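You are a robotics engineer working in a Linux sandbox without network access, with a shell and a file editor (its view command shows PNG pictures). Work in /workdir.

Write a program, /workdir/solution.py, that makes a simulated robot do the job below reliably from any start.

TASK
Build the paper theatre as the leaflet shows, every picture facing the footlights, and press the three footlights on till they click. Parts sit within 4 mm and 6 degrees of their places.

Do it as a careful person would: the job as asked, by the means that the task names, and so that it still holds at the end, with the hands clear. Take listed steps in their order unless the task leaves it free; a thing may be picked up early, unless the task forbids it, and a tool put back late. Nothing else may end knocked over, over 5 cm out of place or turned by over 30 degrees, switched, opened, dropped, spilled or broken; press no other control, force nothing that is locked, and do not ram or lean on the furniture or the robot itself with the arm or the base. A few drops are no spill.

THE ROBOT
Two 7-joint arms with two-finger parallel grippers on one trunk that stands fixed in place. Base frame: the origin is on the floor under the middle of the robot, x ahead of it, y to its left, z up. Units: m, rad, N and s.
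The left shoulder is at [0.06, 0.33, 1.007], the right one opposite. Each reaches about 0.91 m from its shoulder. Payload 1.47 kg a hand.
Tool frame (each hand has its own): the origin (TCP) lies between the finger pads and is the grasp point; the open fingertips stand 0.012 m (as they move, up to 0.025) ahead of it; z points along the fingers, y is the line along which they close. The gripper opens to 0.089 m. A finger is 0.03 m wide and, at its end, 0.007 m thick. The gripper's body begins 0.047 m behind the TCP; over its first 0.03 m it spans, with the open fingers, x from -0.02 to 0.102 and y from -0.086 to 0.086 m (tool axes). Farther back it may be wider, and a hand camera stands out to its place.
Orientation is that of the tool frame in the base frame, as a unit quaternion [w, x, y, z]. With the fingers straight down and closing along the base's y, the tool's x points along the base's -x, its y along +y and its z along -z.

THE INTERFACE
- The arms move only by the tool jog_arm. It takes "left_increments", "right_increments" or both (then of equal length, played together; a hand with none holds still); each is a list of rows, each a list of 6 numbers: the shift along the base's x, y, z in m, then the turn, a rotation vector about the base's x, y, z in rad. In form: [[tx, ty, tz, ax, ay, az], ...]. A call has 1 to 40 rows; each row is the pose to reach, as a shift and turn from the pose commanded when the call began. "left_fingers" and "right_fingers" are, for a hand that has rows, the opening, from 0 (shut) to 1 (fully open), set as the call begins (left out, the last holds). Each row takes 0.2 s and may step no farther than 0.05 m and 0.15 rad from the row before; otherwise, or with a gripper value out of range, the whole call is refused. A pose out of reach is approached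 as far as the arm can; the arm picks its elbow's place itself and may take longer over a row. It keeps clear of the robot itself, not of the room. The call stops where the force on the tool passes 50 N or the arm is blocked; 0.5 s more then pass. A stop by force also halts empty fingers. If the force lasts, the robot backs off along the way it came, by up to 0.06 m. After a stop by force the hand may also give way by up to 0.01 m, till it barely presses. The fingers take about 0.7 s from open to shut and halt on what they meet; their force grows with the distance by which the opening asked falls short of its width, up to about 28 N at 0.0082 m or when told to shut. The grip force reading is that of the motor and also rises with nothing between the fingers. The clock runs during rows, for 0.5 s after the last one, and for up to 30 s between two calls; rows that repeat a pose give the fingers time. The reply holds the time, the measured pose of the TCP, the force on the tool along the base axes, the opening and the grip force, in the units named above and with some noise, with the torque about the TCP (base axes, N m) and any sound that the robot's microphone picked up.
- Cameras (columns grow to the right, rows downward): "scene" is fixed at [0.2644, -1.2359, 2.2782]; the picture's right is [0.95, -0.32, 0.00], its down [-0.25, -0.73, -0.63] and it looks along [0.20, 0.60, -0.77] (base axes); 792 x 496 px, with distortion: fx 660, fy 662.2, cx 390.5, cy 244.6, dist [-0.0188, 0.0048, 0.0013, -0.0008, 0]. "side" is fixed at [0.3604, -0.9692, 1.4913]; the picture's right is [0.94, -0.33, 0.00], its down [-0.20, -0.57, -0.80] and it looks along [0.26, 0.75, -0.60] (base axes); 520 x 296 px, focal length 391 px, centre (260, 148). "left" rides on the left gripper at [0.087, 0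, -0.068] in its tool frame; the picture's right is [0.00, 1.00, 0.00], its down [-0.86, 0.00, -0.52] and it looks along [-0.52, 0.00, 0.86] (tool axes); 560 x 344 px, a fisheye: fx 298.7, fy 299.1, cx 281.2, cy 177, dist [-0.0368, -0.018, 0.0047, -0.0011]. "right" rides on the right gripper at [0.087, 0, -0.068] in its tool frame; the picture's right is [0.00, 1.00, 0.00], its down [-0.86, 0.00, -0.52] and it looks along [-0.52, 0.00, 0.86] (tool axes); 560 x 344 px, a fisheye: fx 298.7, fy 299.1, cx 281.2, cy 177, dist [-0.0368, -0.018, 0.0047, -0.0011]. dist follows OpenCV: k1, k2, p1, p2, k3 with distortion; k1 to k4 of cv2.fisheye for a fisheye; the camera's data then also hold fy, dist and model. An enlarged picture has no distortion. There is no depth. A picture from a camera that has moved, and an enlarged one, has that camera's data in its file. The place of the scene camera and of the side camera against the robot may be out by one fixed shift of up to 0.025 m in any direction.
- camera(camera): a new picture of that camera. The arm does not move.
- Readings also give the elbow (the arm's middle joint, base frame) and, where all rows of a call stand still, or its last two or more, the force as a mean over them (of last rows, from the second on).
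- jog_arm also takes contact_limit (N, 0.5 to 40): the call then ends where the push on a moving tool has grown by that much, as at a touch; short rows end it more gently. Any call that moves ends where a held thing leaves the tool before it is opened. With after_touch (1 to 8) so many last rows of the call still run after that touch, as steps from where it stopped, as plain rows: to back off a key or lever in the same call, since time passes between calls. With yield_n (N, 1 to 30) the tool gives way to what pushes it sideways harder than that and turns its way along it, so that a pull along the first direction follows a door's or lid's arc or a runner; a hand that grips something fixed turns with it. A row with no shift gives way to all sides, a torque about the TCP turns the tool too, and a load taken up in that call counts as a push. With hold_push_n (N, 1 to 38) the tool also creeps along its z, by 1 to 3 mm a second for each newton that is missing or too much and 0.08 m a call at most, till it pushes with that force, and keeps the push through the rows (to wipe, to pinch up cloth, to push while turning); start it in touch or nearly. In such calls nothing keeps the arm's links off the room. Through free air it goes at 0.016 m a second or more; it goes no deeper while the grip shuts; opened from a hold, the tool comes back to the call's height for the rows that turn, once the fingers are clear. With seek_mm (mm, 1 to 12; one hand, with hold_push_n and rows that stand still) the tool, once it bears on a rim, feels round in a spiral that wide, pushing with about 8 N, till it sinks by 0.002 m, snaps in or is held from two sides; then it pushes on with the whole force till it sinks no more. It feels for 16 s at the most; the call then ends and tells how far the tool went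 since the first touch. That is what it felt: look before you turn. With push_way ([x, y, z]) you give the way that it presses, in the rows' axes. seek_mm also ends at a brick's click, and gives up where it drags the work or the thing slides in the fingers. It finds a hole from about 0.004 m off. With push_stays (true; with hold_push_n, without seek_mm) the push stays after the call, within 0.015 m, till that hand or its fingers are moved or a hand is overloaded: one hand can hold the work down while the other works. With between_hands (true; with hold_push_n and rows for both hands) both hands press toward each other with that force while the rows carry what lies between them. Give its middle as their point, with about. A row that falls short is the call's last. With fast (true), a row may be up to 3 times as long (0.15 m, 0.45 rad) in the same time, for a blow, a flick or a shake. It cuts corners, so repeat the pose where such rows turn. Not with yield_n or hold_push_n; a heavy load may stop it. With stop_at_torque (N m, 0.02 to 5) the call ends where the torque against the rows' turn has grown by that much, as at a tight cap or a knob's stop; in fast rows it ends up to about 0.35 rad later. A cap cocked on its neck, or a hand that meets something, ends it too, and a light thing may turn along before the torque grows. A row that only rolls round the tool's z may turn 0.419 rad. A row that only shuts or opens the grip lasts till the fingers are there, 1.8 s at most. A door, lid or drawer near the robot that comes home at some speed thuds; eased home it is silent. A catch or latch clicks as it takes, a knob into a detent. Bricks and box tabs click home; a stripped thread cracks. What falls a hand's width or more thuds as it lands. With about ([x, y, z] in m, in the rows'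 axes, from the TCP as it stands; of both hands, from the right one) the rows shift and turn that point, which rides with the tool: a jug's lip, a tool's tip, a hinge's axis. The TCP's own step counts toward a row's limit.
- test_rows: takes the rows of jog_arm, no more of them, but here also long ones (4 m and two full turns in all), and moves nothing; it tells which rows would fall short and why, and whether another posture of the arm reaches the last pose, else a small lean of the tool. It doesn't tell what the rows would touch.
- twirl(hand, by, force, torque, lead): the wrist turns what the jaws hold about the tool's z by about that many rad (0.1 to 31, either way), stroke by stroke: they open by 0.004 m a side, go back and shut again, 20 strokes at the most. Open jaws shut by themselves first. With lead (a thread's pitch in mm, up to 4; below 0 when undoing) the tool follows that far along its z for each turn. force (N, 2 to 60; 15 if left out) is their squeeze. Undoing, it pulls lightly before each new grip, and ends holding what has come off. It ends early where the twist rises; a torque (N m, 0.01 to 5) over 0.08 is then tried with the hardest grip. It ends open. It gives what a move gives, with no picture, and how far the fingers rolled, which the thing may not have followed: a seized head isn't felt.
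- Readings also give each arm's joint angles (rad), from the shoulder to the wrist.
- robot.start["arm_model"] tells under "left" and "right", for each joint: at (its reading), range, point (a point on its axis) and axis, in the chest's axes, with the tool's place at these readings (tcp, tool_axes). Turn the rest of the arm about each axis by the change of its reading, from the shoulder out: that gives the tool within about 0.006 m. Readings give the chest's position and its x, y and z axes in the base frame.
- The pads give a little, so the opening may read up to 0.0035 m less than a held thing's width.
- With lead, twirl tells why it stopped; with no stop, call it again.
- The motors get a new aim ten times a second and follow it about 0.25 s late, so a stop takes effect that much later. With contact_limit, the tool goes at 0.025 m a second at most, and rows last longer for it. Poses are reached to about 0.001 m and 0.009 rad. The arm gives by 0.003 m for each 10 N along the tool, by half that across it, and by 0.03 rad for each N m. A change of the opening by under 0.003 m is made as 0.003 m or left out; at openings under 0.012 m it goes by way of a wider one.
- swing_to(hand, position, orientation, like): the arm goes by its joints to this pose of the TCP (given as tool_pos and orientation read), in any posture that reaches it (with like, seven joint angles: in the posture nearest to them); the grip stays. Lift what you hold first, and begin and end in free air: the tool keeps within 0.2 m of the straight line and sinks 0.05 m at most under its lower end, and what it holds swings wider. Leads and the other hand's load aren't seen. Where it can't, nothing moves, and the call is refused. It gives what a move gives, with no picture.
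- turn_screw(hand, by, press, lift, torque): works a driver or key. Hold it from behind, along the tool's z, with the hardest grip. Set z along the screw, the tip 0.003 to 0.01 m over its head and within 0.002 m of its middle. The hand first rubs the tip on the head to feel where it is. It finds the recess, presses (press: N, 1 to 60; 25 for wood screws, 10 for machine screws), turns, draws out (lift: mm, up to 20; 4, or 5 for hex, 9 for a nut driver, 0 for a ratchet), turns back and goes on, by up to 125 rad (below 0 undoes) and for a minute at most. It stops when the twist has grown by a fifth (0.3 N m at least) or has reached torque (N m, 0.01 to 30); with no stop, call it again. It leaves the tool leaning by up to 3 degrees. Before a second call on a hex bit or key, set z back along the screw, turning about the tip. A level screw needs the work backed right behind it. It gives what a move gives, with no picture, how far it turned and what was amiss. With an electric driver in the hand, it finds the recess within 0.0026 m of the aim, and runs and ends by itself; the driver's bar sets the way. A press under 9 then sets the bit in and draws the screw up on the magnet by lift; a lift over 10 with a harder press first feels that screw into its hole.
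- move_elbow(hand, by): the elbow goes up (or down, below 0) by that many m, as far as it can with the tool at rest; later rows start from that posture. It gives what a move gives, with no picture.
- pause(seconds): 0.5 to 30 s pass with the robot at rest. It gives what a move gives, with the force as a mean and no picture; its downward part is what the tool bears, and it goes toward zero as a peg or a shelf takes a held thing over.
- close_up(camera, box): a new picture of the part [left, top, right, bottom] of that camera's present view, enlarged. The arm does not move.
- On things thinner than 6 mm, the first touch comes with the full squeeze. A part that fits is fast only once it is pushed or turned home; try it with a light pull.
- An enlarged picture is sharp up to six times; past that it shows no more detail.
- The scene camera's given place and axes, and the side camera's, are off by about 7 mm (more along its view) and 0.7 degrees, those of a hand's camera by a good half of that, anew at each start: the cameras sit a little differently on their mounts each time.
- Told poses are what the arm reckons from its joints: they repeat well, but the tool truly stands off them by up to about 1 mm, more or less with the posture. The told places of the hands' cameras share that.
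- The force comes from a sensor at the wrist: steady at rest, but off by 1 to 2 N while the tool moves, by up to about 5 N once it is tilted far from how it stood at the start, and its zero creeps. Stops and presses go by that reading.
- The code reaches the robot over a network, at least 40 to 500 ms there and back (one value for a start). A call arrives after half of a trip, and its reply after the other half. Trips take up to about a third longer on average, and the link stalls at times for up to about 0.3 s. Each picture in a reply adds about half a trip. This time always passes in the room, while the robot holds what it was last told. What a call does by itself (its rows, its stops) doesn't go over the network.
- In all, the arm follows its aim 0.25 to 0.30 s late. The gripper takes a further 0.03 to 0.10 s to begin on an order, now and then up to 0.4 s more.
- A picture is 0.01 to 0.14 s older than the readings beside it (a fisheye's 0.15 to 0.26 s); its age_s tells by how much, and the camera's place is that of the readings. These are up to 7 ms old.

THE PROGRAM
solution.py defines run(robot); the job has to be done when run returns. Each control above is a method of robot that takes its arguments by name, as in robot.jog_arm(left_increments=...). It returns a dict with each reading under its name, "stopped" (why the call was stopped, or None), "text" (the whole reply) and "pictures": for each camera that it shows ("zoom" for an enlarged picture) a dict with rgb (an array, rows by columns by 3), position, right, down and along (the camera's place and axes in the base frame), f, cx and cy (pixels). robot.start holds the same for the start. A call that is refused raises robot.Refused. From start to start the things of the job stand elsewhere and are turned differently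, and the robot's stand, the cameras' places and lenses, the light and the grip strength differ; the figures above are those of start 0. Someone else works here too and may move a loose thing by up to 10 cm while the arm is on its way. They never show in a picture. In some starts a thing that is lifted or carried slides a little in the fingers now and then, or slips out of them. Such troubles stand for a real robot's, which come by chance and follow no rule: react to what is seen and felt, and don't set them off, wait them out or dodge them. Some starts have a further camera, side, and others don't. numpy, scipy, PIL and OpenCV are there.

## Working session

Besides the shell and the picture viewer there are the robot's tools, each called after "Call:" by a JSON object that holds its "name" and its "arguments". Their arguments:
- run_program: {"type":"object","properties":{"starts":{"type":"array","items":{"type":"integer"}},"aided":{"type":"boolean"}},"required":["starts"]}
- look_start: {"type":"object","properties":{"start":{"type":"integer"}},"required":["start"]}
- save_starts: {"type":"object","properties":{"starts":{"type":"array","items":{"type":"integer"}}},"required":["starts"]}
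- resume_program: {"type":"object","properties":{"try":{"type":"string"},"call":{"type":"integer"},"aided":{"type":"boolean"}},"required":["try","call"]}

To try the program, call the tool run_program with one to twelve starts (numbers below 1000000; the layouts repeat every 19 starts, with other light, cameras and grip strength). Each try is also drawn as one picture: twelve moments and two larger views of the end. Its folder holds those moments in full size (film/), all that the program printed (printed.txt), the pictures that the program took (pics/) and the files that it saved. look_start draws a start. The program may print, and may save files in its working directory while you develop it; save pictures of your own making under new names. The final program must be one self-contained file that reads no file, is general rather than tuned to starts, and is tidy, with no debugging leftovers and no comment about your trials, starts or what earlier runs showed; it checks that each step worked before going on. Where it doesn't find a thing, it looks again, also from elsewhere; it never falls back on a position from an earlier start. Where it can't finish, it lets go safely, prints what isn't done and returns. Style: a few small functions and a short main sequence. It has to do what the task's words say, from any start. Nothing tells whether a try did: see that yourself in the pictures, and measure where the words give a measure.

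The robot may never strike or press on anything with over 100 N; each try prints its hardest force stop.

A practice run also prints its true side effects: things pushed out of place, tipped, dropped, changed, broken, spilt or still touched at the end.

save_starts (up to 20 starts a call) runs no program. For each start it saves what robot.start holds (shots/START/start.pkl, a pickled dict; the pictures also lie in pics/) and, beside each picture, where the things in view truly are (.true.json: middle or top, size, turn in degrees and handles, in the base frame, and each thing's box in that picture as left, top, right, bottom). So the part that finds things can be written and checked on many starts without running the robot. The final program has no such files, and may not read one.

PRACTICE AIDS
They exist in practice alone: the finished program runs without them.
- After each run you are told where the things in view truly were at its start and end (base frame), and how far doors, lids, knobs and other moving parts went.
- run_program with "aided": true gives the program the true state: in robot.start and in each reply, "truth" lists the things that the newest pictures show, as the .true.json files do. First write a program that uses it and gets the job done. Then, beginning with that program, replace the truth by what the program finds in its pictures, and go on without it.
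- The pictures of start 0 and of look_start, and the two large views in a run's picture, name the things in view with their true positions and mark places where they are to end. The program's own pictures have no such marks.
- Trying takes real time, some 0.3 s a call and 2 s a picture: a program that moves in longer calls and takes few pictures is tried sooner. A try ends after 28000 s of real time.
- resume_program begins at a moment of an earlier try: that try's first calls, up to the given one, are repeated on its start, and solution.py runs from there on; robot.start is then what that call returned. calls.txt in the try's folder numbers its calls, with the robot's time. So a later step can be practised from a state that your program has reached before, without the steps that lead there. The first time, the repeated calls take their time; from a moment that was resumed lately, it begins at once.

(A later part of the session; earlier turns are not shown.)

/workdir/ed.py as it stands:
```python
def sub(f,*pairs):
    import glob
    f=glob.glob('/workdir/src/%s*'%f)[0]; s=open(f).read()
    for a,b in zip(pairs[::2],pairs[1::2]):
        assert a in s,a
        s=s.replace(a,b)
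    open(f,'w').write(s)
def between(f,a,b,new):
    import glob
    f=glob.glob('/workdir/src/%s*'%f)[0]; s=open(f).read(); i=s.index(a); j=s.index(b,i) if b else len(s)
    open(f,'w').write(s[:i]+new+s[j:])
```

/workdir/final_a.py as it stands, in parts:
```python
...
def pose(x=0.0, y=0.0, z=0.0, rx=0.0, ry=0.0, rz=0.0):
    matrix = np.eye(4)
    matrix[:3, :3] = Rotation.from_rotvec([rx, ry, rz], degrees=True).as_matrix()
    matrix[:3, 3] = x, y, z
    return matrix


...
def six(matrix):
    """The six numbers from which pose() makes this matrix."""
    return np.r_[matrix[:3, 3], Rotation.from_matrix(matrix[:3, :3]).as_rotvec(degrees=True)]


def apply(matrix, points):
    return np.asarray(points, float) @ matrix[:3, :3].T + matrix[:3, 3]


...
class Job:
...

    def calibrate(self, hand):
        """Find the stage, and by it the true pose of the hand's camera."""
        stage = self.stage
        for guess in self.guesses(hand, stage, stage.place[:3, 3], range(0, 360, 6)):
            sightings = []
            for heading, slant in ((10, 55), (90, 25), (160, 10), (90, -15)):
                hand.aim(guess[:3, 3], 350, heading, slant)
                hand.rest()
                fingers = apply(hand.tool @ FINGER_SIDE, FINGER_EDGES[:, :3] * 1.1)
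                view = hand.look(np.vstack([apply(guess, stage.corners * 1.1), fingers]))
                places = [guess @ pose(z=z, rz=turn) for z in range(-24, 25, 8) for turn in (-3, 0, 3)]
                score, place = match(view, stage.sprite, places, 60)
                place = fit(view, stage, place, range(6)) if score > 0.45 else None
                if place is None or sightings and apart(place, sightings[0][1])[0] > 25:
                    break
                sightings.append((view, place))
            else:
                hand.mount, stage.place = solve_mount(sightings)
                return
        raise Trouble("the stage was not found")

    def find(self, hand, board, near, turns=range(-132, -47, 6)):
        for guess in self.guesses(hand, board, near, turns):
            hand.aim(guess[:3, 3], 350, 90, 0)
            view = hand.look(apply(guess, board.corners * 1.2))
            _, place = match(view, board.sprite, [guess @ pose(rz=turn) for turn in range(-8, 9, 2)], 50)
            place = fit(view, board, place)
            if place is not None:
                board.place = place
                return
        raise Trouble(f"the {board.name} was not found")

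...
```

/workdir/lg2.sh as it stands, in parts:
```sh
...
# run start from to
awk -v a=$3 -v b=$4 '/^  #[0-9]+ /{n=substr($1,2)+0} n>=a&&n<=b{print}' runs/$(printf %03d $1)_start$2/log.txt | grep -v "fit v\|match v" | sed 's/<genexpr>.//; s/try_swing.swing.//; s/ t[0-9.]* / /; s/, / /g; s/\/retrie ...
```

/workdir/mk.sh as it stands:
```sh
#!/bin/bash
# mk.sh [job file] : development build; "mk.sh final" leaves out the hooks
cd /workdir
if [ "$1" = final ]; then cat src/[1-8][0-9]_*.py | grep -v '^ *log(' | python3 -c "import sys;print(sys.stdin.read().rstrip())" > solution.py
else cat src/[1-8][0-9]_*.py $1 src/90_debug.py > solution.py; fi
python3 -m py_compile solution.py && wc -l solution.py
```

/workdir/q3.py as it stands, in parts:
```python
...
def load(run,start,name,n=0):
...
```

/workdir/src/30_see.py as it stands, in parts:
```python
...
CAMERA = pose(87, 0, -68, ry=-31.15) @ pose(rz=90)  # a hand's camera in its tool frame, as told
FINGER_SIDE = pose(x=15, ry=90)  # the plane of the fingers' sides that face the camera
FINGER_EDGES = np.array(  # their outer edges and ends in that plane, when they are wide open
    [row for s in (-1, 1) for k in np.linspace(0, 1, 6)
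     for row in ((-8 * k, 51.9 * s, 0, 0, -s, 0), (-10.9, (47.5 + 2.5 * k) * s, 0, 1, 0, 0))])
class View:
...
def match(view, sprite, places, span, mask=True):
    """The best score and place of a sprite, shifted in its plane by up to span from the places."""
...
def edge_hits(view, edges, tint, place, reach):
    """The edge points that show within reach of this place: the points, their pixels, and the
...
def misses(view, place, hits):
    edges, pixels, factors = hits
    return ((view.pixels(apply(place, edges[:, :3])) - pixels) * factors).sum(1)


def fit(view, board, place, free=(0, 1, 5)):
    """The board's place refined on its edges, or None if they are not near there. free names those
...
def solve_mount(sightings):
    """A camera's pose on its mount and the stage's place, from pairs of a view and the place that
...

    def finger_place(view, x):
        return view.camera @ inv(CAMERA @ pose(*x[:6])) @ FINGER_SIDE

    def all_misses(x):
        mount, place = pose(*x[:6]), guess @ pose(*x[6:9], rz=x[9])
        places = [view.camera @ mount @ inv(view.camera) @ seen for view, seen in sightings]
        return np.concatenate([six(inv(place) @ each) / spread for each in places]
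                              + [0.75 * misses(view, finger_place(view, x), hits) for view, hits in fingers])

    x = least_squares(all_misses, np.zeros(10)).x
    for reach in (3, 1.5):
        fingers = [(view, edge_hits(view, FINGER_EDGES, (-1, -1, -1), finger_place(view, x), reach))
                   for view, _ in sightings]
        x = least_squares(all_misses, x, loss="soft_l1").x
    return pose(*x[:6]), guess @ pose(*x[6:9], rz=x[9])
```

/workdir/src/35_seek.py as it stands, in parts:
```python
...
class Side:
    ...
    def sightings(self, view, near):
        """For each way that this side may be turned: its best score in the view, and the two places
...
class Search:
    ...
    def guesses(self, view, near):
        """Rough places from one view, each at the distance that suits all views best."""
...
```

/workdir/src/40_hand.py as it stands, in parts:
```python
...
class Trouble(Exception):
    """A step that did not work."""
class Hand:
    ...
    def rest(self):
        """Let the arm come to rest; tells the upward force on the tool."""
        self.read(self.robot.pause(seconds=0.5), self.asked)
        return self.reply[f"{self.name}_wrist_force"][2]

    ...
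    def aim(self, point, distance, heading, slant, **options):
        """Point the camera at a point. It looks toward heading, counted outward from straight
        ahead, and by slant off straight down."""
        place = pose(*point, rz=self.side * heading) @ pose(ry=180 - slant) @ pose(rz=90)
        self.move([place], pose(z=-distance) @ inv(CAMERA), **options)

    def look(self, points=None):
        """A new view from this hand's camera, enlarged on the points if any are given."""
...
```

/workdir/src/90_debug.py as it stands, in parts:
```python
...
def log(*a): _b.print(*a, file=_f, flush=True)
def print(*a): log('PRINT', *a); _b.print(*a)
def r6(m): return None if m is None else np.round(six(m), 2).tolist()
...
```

```bash
cd /workdir && for s in 18 5 3; do awk '/=====.*backdrop/{f=1} /=====.*cottage/{f=0} f' runs/054_start$s/log.txt | awk '/HELD/{g=1} g' | grep -v "fit v\|match v\|view" | sed 's/<genexpr>.//; s/ t[0-9.]* / /; s/, / /g; s/ q \[.*\]//' | cut -c1-140 | grep -v "n1[0-9] "; echo; done
```

```text
HELD backdrop 0.8 [1.0 0.0 -1.5 0.0 0.0 0.0]
  #90 l insert/put/put n3 at [654.9 -126.0 915.8] e [-0.4 0.3 -0.7 -0.1 0.0 0.1] F [-0.7 0.6 0.2] gap 2.6 25.0 
  #91 l insert/put/put n9 at [655.1 -126.4 898.1] e [0.1 -0.1 -0.4 -0.0 -0.1 0.1] F [-0.6 0.5 0.7] gap 2.6 24.9 
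IN [0.11 0.22 -0.38 0.06 -0.02 0.09]
  #92 l fingers/leave/put/put n2 at [655.1 -126.3 898.2] e [0.0 0.1 -0.2 -0.1 0.0 0.0] F [-0.5 0.6 0.9] gap 7.9 0.1 
  #93 l leave/put/put n5 at [655.8 -125.4 928.3] e [0.3 0.8 0.1 0.2 0.0 -0.0] F [-0.5 0.7 0.3] gap 7.9 0.1 
SEATED backdrop 0.75 [0.0 0.0 -1.0 0.0 0.0 -0.0]

HELD backdrop 0.81 [0.5 0.0 -0.5 -0.0 -0.0 -0.0]
  #103 l insert/put/put n3 at [659.8 -76.3 915.1] e [0.2 -0.6 -0.1 -0.0 0.0 0.2] F [-0.2 -0.3 0.0] gap 2.7 25.2 
  #104 l insert/put/put n9 at [659.5 -75.7 897.4] e [0.1 0.0 0.2 -0.0 0.0 0.2] F [-0.4 -0.1 0.0] gap 2.7 25.1 
IN [0.01 0.12 0.17 -0.01 -0.02 0.19]
  #105 l fingers/leave/put/put n2 at [659.5 -75.8 897.4] e [0.1 -0.1 0.1 -0.0 -0.0 -0.4] F [-0.3 -0.3 0.6] gap 8.1 0.1 
  #106 l leave/put/put n5 at [659.9 -75.9 927.5] e [0.0 -0.1 0.1 -0.0 -0.0 -0.1] F [-0.3 -0.3 0.4] gap 8.1 0.0 
SEATED backdrop 0.75 [0.5 0.0 0.0 0.0 0.0 -0.0]

HELD backdrop 0.77 [-1.0 -0.0 -6.99 0.0 0.6 -0.0]
  #115 l insert/put/put n3 at [654.6 -137.3 921.8] e [0.5 0.2 0.2 0.0 -0.1 0.0] F [-2.2 1.9 0.0] gap 3.0 24.9 
  #116 l insert/put/put n9 at [653.8 -137.2 903.9] e [-0.0 0.3 0.3 0.0 -0.1 0.0] F [-2.2 2.0 0.2] gap 3.0 24.5 
IN [-0.36 0.17 0.32 0.09 0.04 0.04]
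  #117 l fingers/leave/put/put n2 at [653.8 -137.2 904.0] e [-0.0 0.2 0.3 0.0 -0.1 0.0] F [-2.3 2.3 0.6] gap 8.1 0.1 
  #118 l leave/put/put n5 at [653.8 -137.2 934.3] e [-0.3 0.0 0.3 -0.0 -0.0 0.0] F [-1.9 2.4 0.3] gap 8.1 0.0 
SEATED backdrop 0.74 [0.0 0.0 -1.0 0.0 0.0 -0.0]
```

Call:
{"name": "save_starts", "arguments": {"starts": [200,201,202,203,204,205,206,207,208,209,210,211,212,213,214,215,216,217,218,219]}}

```text
shots/200: start.pkl, pics/000_scene.true.json, pics/000_right.true.json, pics/000_left.true.json, pics/000_side.true.json
shots/201: start.pkl, pics/000_scene.true.json, pics/000_right.true.json, pics/000_left.true.json, pics/000_side.true.json
shots/202: start.pkl, pics/000_scene.true.json, pics/000_right.true.json, pics/000_left.true.json, pics/000_side.true.json
shots/203: start.pkl, pics/000_scene.true.json, pics/000_right.true.json, pics/000_left.true.json, pics/000_side.true.json
shots/204: start.pkl, pics/000_scene.true.json, pics/000_right.true.json, pics/000_left.true.json, pics/000_side.true.json
shots/205: start.pkl, pics/000_scene.true.json, pics/000_right.true.json, pics/000_left.true.json, pics/000_side.true.json
shots/206: start.pkl, pics/000_scene.true.json, pics/000_right.true.json, pics/000_left.true.json, pics/000_side.true.json
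shots/207: start.pkl, pics/000_scene.true.json, pics/000_right.true.json, pics/000_left.true.json, pics/000_side.true.json
shots/208: start.pkl, pics/000_scene.true.json, pics/000_right.true.json, pics/000_left.true.json, pics/000_side.true.json
shots/209: start.pkl, pics/000_scene.true.json, pics/000_right.true.json, pics/000_left.true.json, pics/000_side.true.json
shots/210: start.pkl, pics/000_scene.true.json, pics/000_right.true.json, pics/000_left.true.json, pics/000_side.true.json
shots/211: start.pkl, pics/000_scene.true.json, pics/000_right.true.json, pics/000_left.true.json, pics/000_side.true.json
shots/212: start.pkl, pics/000_scene.true.json, pics/000_right.true.json, pics/000_left.true.json, pics/000_side.true.json
shots/213: start.pkl, pics/000_scene.true.json, pics/000_right.true.json, pics/000_left.true.json, pics/000_side.true.json
shots/214: start.pkl, pics/000_scene.true.json, pics/000_right.true.json, pics/000_left.true.json, pics/000_side.true.json
shots/215: start.pkl, pics/000_scene.true.json, pics/000_right.true.json, pics/000_left.true.json, pics/000_side.true.json
shots/216: start.pkl, pics/000_scene.true.json, pics/000_right.true.json, pics/000_left.true.json, pics/000_side.true.json
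shots/217: start.pkl, pics/000_scene.true.json, pics/000_right.true.json, pics/000_left.true.json, pics/000_side.true.json
shots/218: start.pkl, pics/000_scene.true.json, pics/000_right.true.json, pics/000_left.true.json, pics/000_side.true.json
shots/219: start.pkl, pics/000_scene.true.json, pics/000_right.true.json, pics/000_left.true.json, pics/000_side.true.json
```

```bash
cd /workdir && python3 - <<'E'
from ed import *
between('50','    def calibrate(','    def find(','''    def sightings(self, hand, guess):
        """Views of the stage from all round, each with the place that it seems to have in it."""
        stage = self.stage
        places = [guess @ pose(z=z, rz=turn) for z in range(-24, 25, 8) for turn in (-3, 0, 3)]
        for heading, slant in ((10, 55), (90, 25), (160, 10), (90, -15)):
            hand.aim(guess[:3, 3], 350, heading, slant)
            hand.rest()
            fingers = apply(hand.tool @ FINGER_SIDE, FINGER_EDGES[:, :3] * 1.1)
            view = hand.look(np.vstack([apply(guess, stage.corners * 1.1), fingers]))
            score, place = match(view, stage.sprite, places, 60)
            if score < 0.4 or (place := fit(view, stage, place, range(6))) is None:
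                raise Trouble("the stage is not there")
            yield view, place

    def calibrate(self, hand):
        """Find the stage, and by it the true pose of the hand's camera."""
        for guess in self.guesses(hand, self.stage, self.stage.place[:3, 3], range(0, 360, 6)):
            with suppress(Trouble):
                hand.mount, self.stage.place = solve_mount(list(self.sightings(hand, guess)))
                log('MOUNT', hand.name, r6(hand.mount), r6(self.stage.place))
                return
        raise Trouble("the stage was not found")

''')
between('30','    def finger_place(',None,'''    def finger_place(view, x):
        return view.camera @ inv(CAMERA @ pose(*x[:6])) @ FINGER_SIDE

    def stage_misses(x):
        mount, place = pose(*x[:6]), guess @ pose(*x[6:9], rz=x[9])
        return np.array([six(inv(place) @ view.camera @ mount @ inv(view.camera) @ seen)
                         for view, seen in sightings])

    def all_misses(x):
        return np.concatenate([*stage_misses(x) / spread,
                               *[0.75 * misses(view, finger_place(view, x), hits) for view, hits in fingers]])

    x = least_squares(all_misses, np.zeros(10)).x
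    for reach in (3, 1.5):
        fingers = [(view, edge_hits(view, FINGER_EDGES, (-1, -1, -1), finger_place(view, x), reach))
                   for view, _ in sightings]
        x = least_squares(all_misses, x, loss="soft_l1").x
    log('AGREE', np.abs(stage_misses(x)).max(0).round(2))
    if np.abs(stage_misses(x)).max() > 3:
        raise Trouble("the views of the stage disagree")
    return pose(*x[:6]), guess @ pose(*x[6:9], rz=x[9])


''')
E
cat > light.py <<'E'
import glob,pickle,numpy as np,cv2,os,sys
R={}
for d in glob.glob('shots/*'):
    n=int(d.split('/')[1]); s=pickle.load(open(d+'/start.pkl','rb')); row=[]
    for h in('left','right'):
        im=s['pictures'][h]['rgb'].astype(np.float32); b=cv2.blur(im,(5,5))
        m=(b[...,1]>b[...,0]*1.04)&(b[...,1]>b[...,2]*0.93)&(b[...,1]>35)
        m=cv2.erode(np.uint8(m),np.ones((5,5)))>0
        if m.sum()<300: row+=[np.nan]*5; continue
        c=np.median(b[m],0); g=im[...,1]
        noise=np.median(np.abs(g-b[...,1])[m])
        e=np.abs(cv2.Laplacian(g,-1)); sharp=np.percentile(e,99.5)/np.percentile(np.abs(cv2.Laplacian(cv2.GaussianBlur(g,(0,0),2),-1)),99.5)
        row+=[c[1],np.log(c[0]/c[1]),np.log(c[2]/c[1]),noise,sharp]
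    R[n]=row
N=sorted(R); A=np.array([R[n] for n in N]); np.set_printoptions(precision=2,suppress=True,linewidth=200)
old=np.array(N)<100
for k,name in enumerate('Lg Lr Lb Lnoise Lsharp Rg Rr Rb Rnoise Rsharp'.split()):
    o=[i for i in np.argsort(A[:,k]) if np.isfinite(A[i,k])]
    print(name,'old %.2f..%.2f'%(np.nanmin(A[old,k]),np.nanmax(A[old,k])),'low',[(N[i],round(float(A[i,k]),2)) for i in o[:3]],'high',[(N[i],round(float(A[i,k]),2)) for i in o[-3:]])
print(len(N),old.sum())
E
./mk.sh
```

```text
1778 solution.py
```

Call:
{"name": "save_starts", "arguments": {"starts": [220,221,222,223,224,225,226,227,228,229,230,231,232,233,234,235,236,237,238,239]}}

```text
shots/220: start.pkl, pics/000_scene.true.json, pics/000_right.true.json, pics/000_left.true.json, pics/000_side.true.json
shots/221: start.pkl, pics/000_scene.true.json, pics/000_right.true.json, pics/000_left.true.json, pics/000_side.true.json
shots/222: start.pkl, pics/000_scene.true.json, pics/000_right.true.json, pics/000_left.true.json, pics/000_side.true.json
shots/223: start.pkl, pics/000_scene.true.json, pics/000_right.true.json, pics/000_left.true.json, pics/000_side.true.json
shots/224: start.pkl, pics/000_scene.true.json, pics/000_right.true.json, pics/000_left.true.json, pics/000_side.true.json
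shots/225: start.pkl, pics/000_scene.true.json, pics/000_right.true.json, pics/000_left.true.json, pics/000_side.true.json
shots/226: start.pkl, pics/000_scene.true.json, pics/000_right.true.json, pics/000_left.true.json, pics/000_side.true.json
shots/227: start.pkl, pics/000_scene.true.json, pics/000_right.true.json, pics/000_left.true.json, pics/000_side.true.json
shots/228: start.pkl, pics/000_scene.true.json, pics/000_right.true.json, pics/000_left.true.json, pics/000_side.true.json
shots/229: start.pkl, pics/000_scene.true.json, pics/000_right.true.json, pics/000_left.true.json, pics/000_side.true.json
shots/230: start.pkl, pics/000_scene.true.json, pics/000_right.true.json, pics/000_left.true.json, pics/000_side.true.json
shots/231: start.pkl, pics/000_scene.true.json, pics/000_right.true.json, pics/000_left.true.json, pics/000_side.true.json
shots/232: start.pkl, pics/000_scene.true.json, pics/000_right.true.json, pics/000_left.true.json, pics/000_side.true.json
shots/233: start.pkl, pics/000_scene.true.json, pics/000_right.true.json, pics/000_left.true.json, pics/000_side.true.json
shots/234: start.pkl, pics/000_scene.true.json, pics/000_right.true.json, pics/000_left.true.json, pics/000_side.true.json
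shots/235: start.pkl, pics/000_scene.true.json, pics/000_right.true.json, pics/000_left.true.json, pics/000_side.true.json
shots/236: start.pkl, pics/000_scene.true.json, pics/000_right.true.json, pics/000_left.true.json, pics/000_side.true.json
shots/237: start.pkl, pics/000_scene.true.json, pics/000_right.true.json, pics/000_left.true.json, pics/000_side.true.json
shots/238: start.pkl, pics/000_scene.true.json, pics/000_right.true.json, pics/000_left.true.json, pics/000_side.true.json
shots/239: start.pkl, pics/000_scene.true.json, pics/000_right.true.json, pics/000_left.true.json, pics/000_side.true.json
```

Call:
{"name": "save_starts", "arguments": {"starts": [240,241,242,243,244,245,246,247,248,249,250,251,252,253,254,255,256,257,258,259]}}

```text
shots/240: start.pkl, pics/000_scene.true.json, pics/000_right.true.json, pics/000_left.true.json, pics/000_side.true.json
shots/241: start.pkl, pics/000_scene.true.json, pics/000_right.true.json, pics/000_left.true.json, pics/000_side.true.json
shots/242: start.pkl, pics/000_scene.true.json, pics/000_right.true.json, pics/000_left.true.json, pics/000_side.true.json
shots/243: start.pkl, pics/000_scene.true.json, pics/000_right.true.json, pics/000_left.true.json, pics/000_side.true.json
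shots/244: start.pkl, pics/000_scene.true.json, pics/000_right.true.json, pics/000_left.true.json, pics/000_side.true.json
shots/245: start.pkl, pics/000_scene.true.json, pics/000_right.true.json, pics/000_left.true.json, pics/000_side.true.json
shots/246: start.pkl, pics/000_scene.true.json, pics/000_right.true.json, pics/000_left.true.json, pics/000_side.true.json
shots/247: start.pkl, pics/000_scene.true.json, pics/000_right.true.json, pics/000_left.true.json, pics/000_side.true.json
shots/248: start.pkl, pics/000_scene.true.json, pics/000_right.true.json, pics/000_left.true.json, pics/000_side.true.json
shots/249: start.pkl, pics/000_scene.true.json, pics/000_right.true.json, pics/000_left.true.json, pics/000_side.true.json
shots/250: start.pkl, pics/000_scene.true.json, pics/000_right.true.json, pics/000_left.true.json, pics/000_side.true.json
shots/251: start.pkl, pics/000_scene.true.json, pics/000_right.true.json, pics/000_left.true.json, pics/000_side.true.json
shots/252: start.pkl, pics/000_scene.true.json, pics/000_right.true.json, pics/000_left.true.json, pics/000_side.true.json
shots/253: start.pkl, pics/000_scene.true.json, pics/000_right.true.json, pics/000_left.true.json, pics/000_side.true.json
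shots/254: start.pkl, pics/000_scene.true.json, pics/000_right.true.json, pics/000_left.true.json, pics/000_side.true.json
shots/255: start.pkl, pics/000_scene.true.json, pics/000_right.true.json, pics/000_left.true.json, pics/000_side.true.json
shots/256: start.pkl, pics/000_scene.true.json, pics/000_right.true.json, pics/000_left.true.json, pics/000_side.true.json
shots/257: start.pkl, pics/000_scene.true.json, pics/000_right.true.json, pics/000_left.true.json, pics/000_side.true.json
shots/258: start.pkl, pics/000_scene.true.json, pics/000_right.true.json, pics/000_left.true.json, pics/000_side.true.json
shots/259: start.pkl, pics/000_scene.true.json, pics/000_right.true.json, pics/000_left.true.json, pics/000_side.true.json
```

Call:
{"name": "save_starts", "arguments": {"starts": [260,261,262,263,264,265,266,267,268,269,270,271,272,273,274,275,276,277,278,279]}}

```text
shots/260: start.pkl, pics/000_scene.true.json, pics/000_right.true.json, pics/000_left.true.json, pics/000_side.true.json
shots/261: start.pkl, pics/000_scene.true.json, pics/000_right.true.json, pics/000_left.true.json, pics/000_side.true.json
shots/262: start.pkl, pics/000_scene.true.json, pics/000_right.true.json, pics/000_left.true.json, pics/000_side.true.json
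shots/263: start.pkl, pics/000_scene.true.json, pics/000_right.true.json, pics/000_left.true.json, pics/000_side.true.json
shots/264: start.pkl, pics/000_scene.true.json, pics/000_right.true.json, pics/000_left.true.json, pics/000_side.true.json
shots/265: start.pkl, pics/000_scene.true.json, pics/000_right.true.json, pics/000_left.true.json, pics/000_side.true.json
shots/266: start.pkl, pics/000_scene.true.json, pics/000_right.true.json, pics/000_left.true.json, pics/000_side.true.json
shots/267: start.pkl, pics/000_scene.true.json, pics/000_right.true.json, pics/000_left.true.json, pics/000_side.true.json
shots/268: start.pkl, pics/000_scene.true.json, pics/000_right.true.json, pics/000_left.true.json, pics/000_side.true.json
shots/269: start.pkl, pics/000_scene.true.json, pics/000_right.true.json, pics/000_left.true.json, pics/000_side.true.json
shots/270: start.pkl, pics/000_scene.true.json, pics/000_right.true.json, pics/000_left.true.json, pics/000_side.true.json
shots/271: start.pkl, pics/000_scene.true.json, pics/000_right.true.json, pics/000_left.true.json, pics/000_side.true.json
shots/272: start.pkl, pics/000_scene.true.json, pics/000_right.true.json, pics/000_left.true.json, pics/000_side.true.json
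shots/273: start.pkl, pics/000_scene.true.json, pics/000_right.true.json, pics/000_left.true.json, pics/000_side.true.json
shots/274: start.pkl, pics/000_scene.true.json, pics/000_right.true.json, pics/000_left.true.json, pics/000_side.true.json
shots/275: start.pkl, pics/000_scene.true.json, pics/000_right.true.json, pics/000_left.true.json, pics/000_side.true.json
shots/276: start.pkl, pics/000_scene.true.json, pics/000_right.true.json, pics/000_left.true.json, pics/000_side.true.json
shots/277: start.pkl, pics/000_scene.true.json, pics/000_right.true.json, pics/000_left.true.json, pics/000_side.true.json
shots/278: start.pkl, pics/000_scene.true.json, pics/000_right.true.json, pics/000_left.true.json, pics/000_side.true.json
shots/279: start.pkl, pics/000_scene.true.json, pics/000_right.true.json, pics/000_left.true.json, pics/000_side.true.json
```

```bash
cd /workdir && python3 light.py
```

```text
Lg old 96.28..163.32 low [(225, 92.44), (2, 96.28), (213, 99.4)] high [(266, 139.88), (250, 148.04), (5, 163.32)]
Lr old -0.12..-0.06 low [(270, -0.16), (252, -0.15), (220, -0.14)] high [(260, -0.06), (279, -0.05), (262, -0.05)]
Lb old -0.11..-0.04 low [(225, -0.12), (0, -0.11), (6, -0.11)] high [(274, -0.01), (229, -0.01), (236, -0.01)]
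Lnoise old 0.52..1.60 low [(15, 0.52), (216, 0.52), (258, 0.52)] high [(235, 1.6), (8, 1.6), (236, 1.76)]
Lsharp old 4.95..15.19 low [(231, 3.39), (265, 3.49), (215, 3.95)] high [(261, 15.08), (18, 15.19), (233, 15.23)]
Rg old 103.44..172.00 low [(244, 100.32), (268, 103.12), (14, 103.44)] high [(247, 151.96), (253, 156.2), (9, 172.0)]
Rr old -0.15..-0.07 low [(258, -0.19), (231, -0.18), (240, -0.17)] high [(275, -0.07), (246, -0.05), (245, -0.05)]
Rb old -0.09..-0.02 low [(232, -0.11), (245, -0.11), (208, -0.1)] high [(221, -0.01), (272, -0.0), (213, 0.0)]
Rnoise old 0.56..1.56 low [(237, 0.52), (220, 0.52), (4, 0.56)] high [(270, 1.64), (201, 1.68), (240, 1.72)]
Rsharp old 4.34..11.84 low [(278, 3.46), (264, 3.79), (206, 3.8)] high [(271, 12.66), (219, 12.96), (213, 13.04)]
99 19
```

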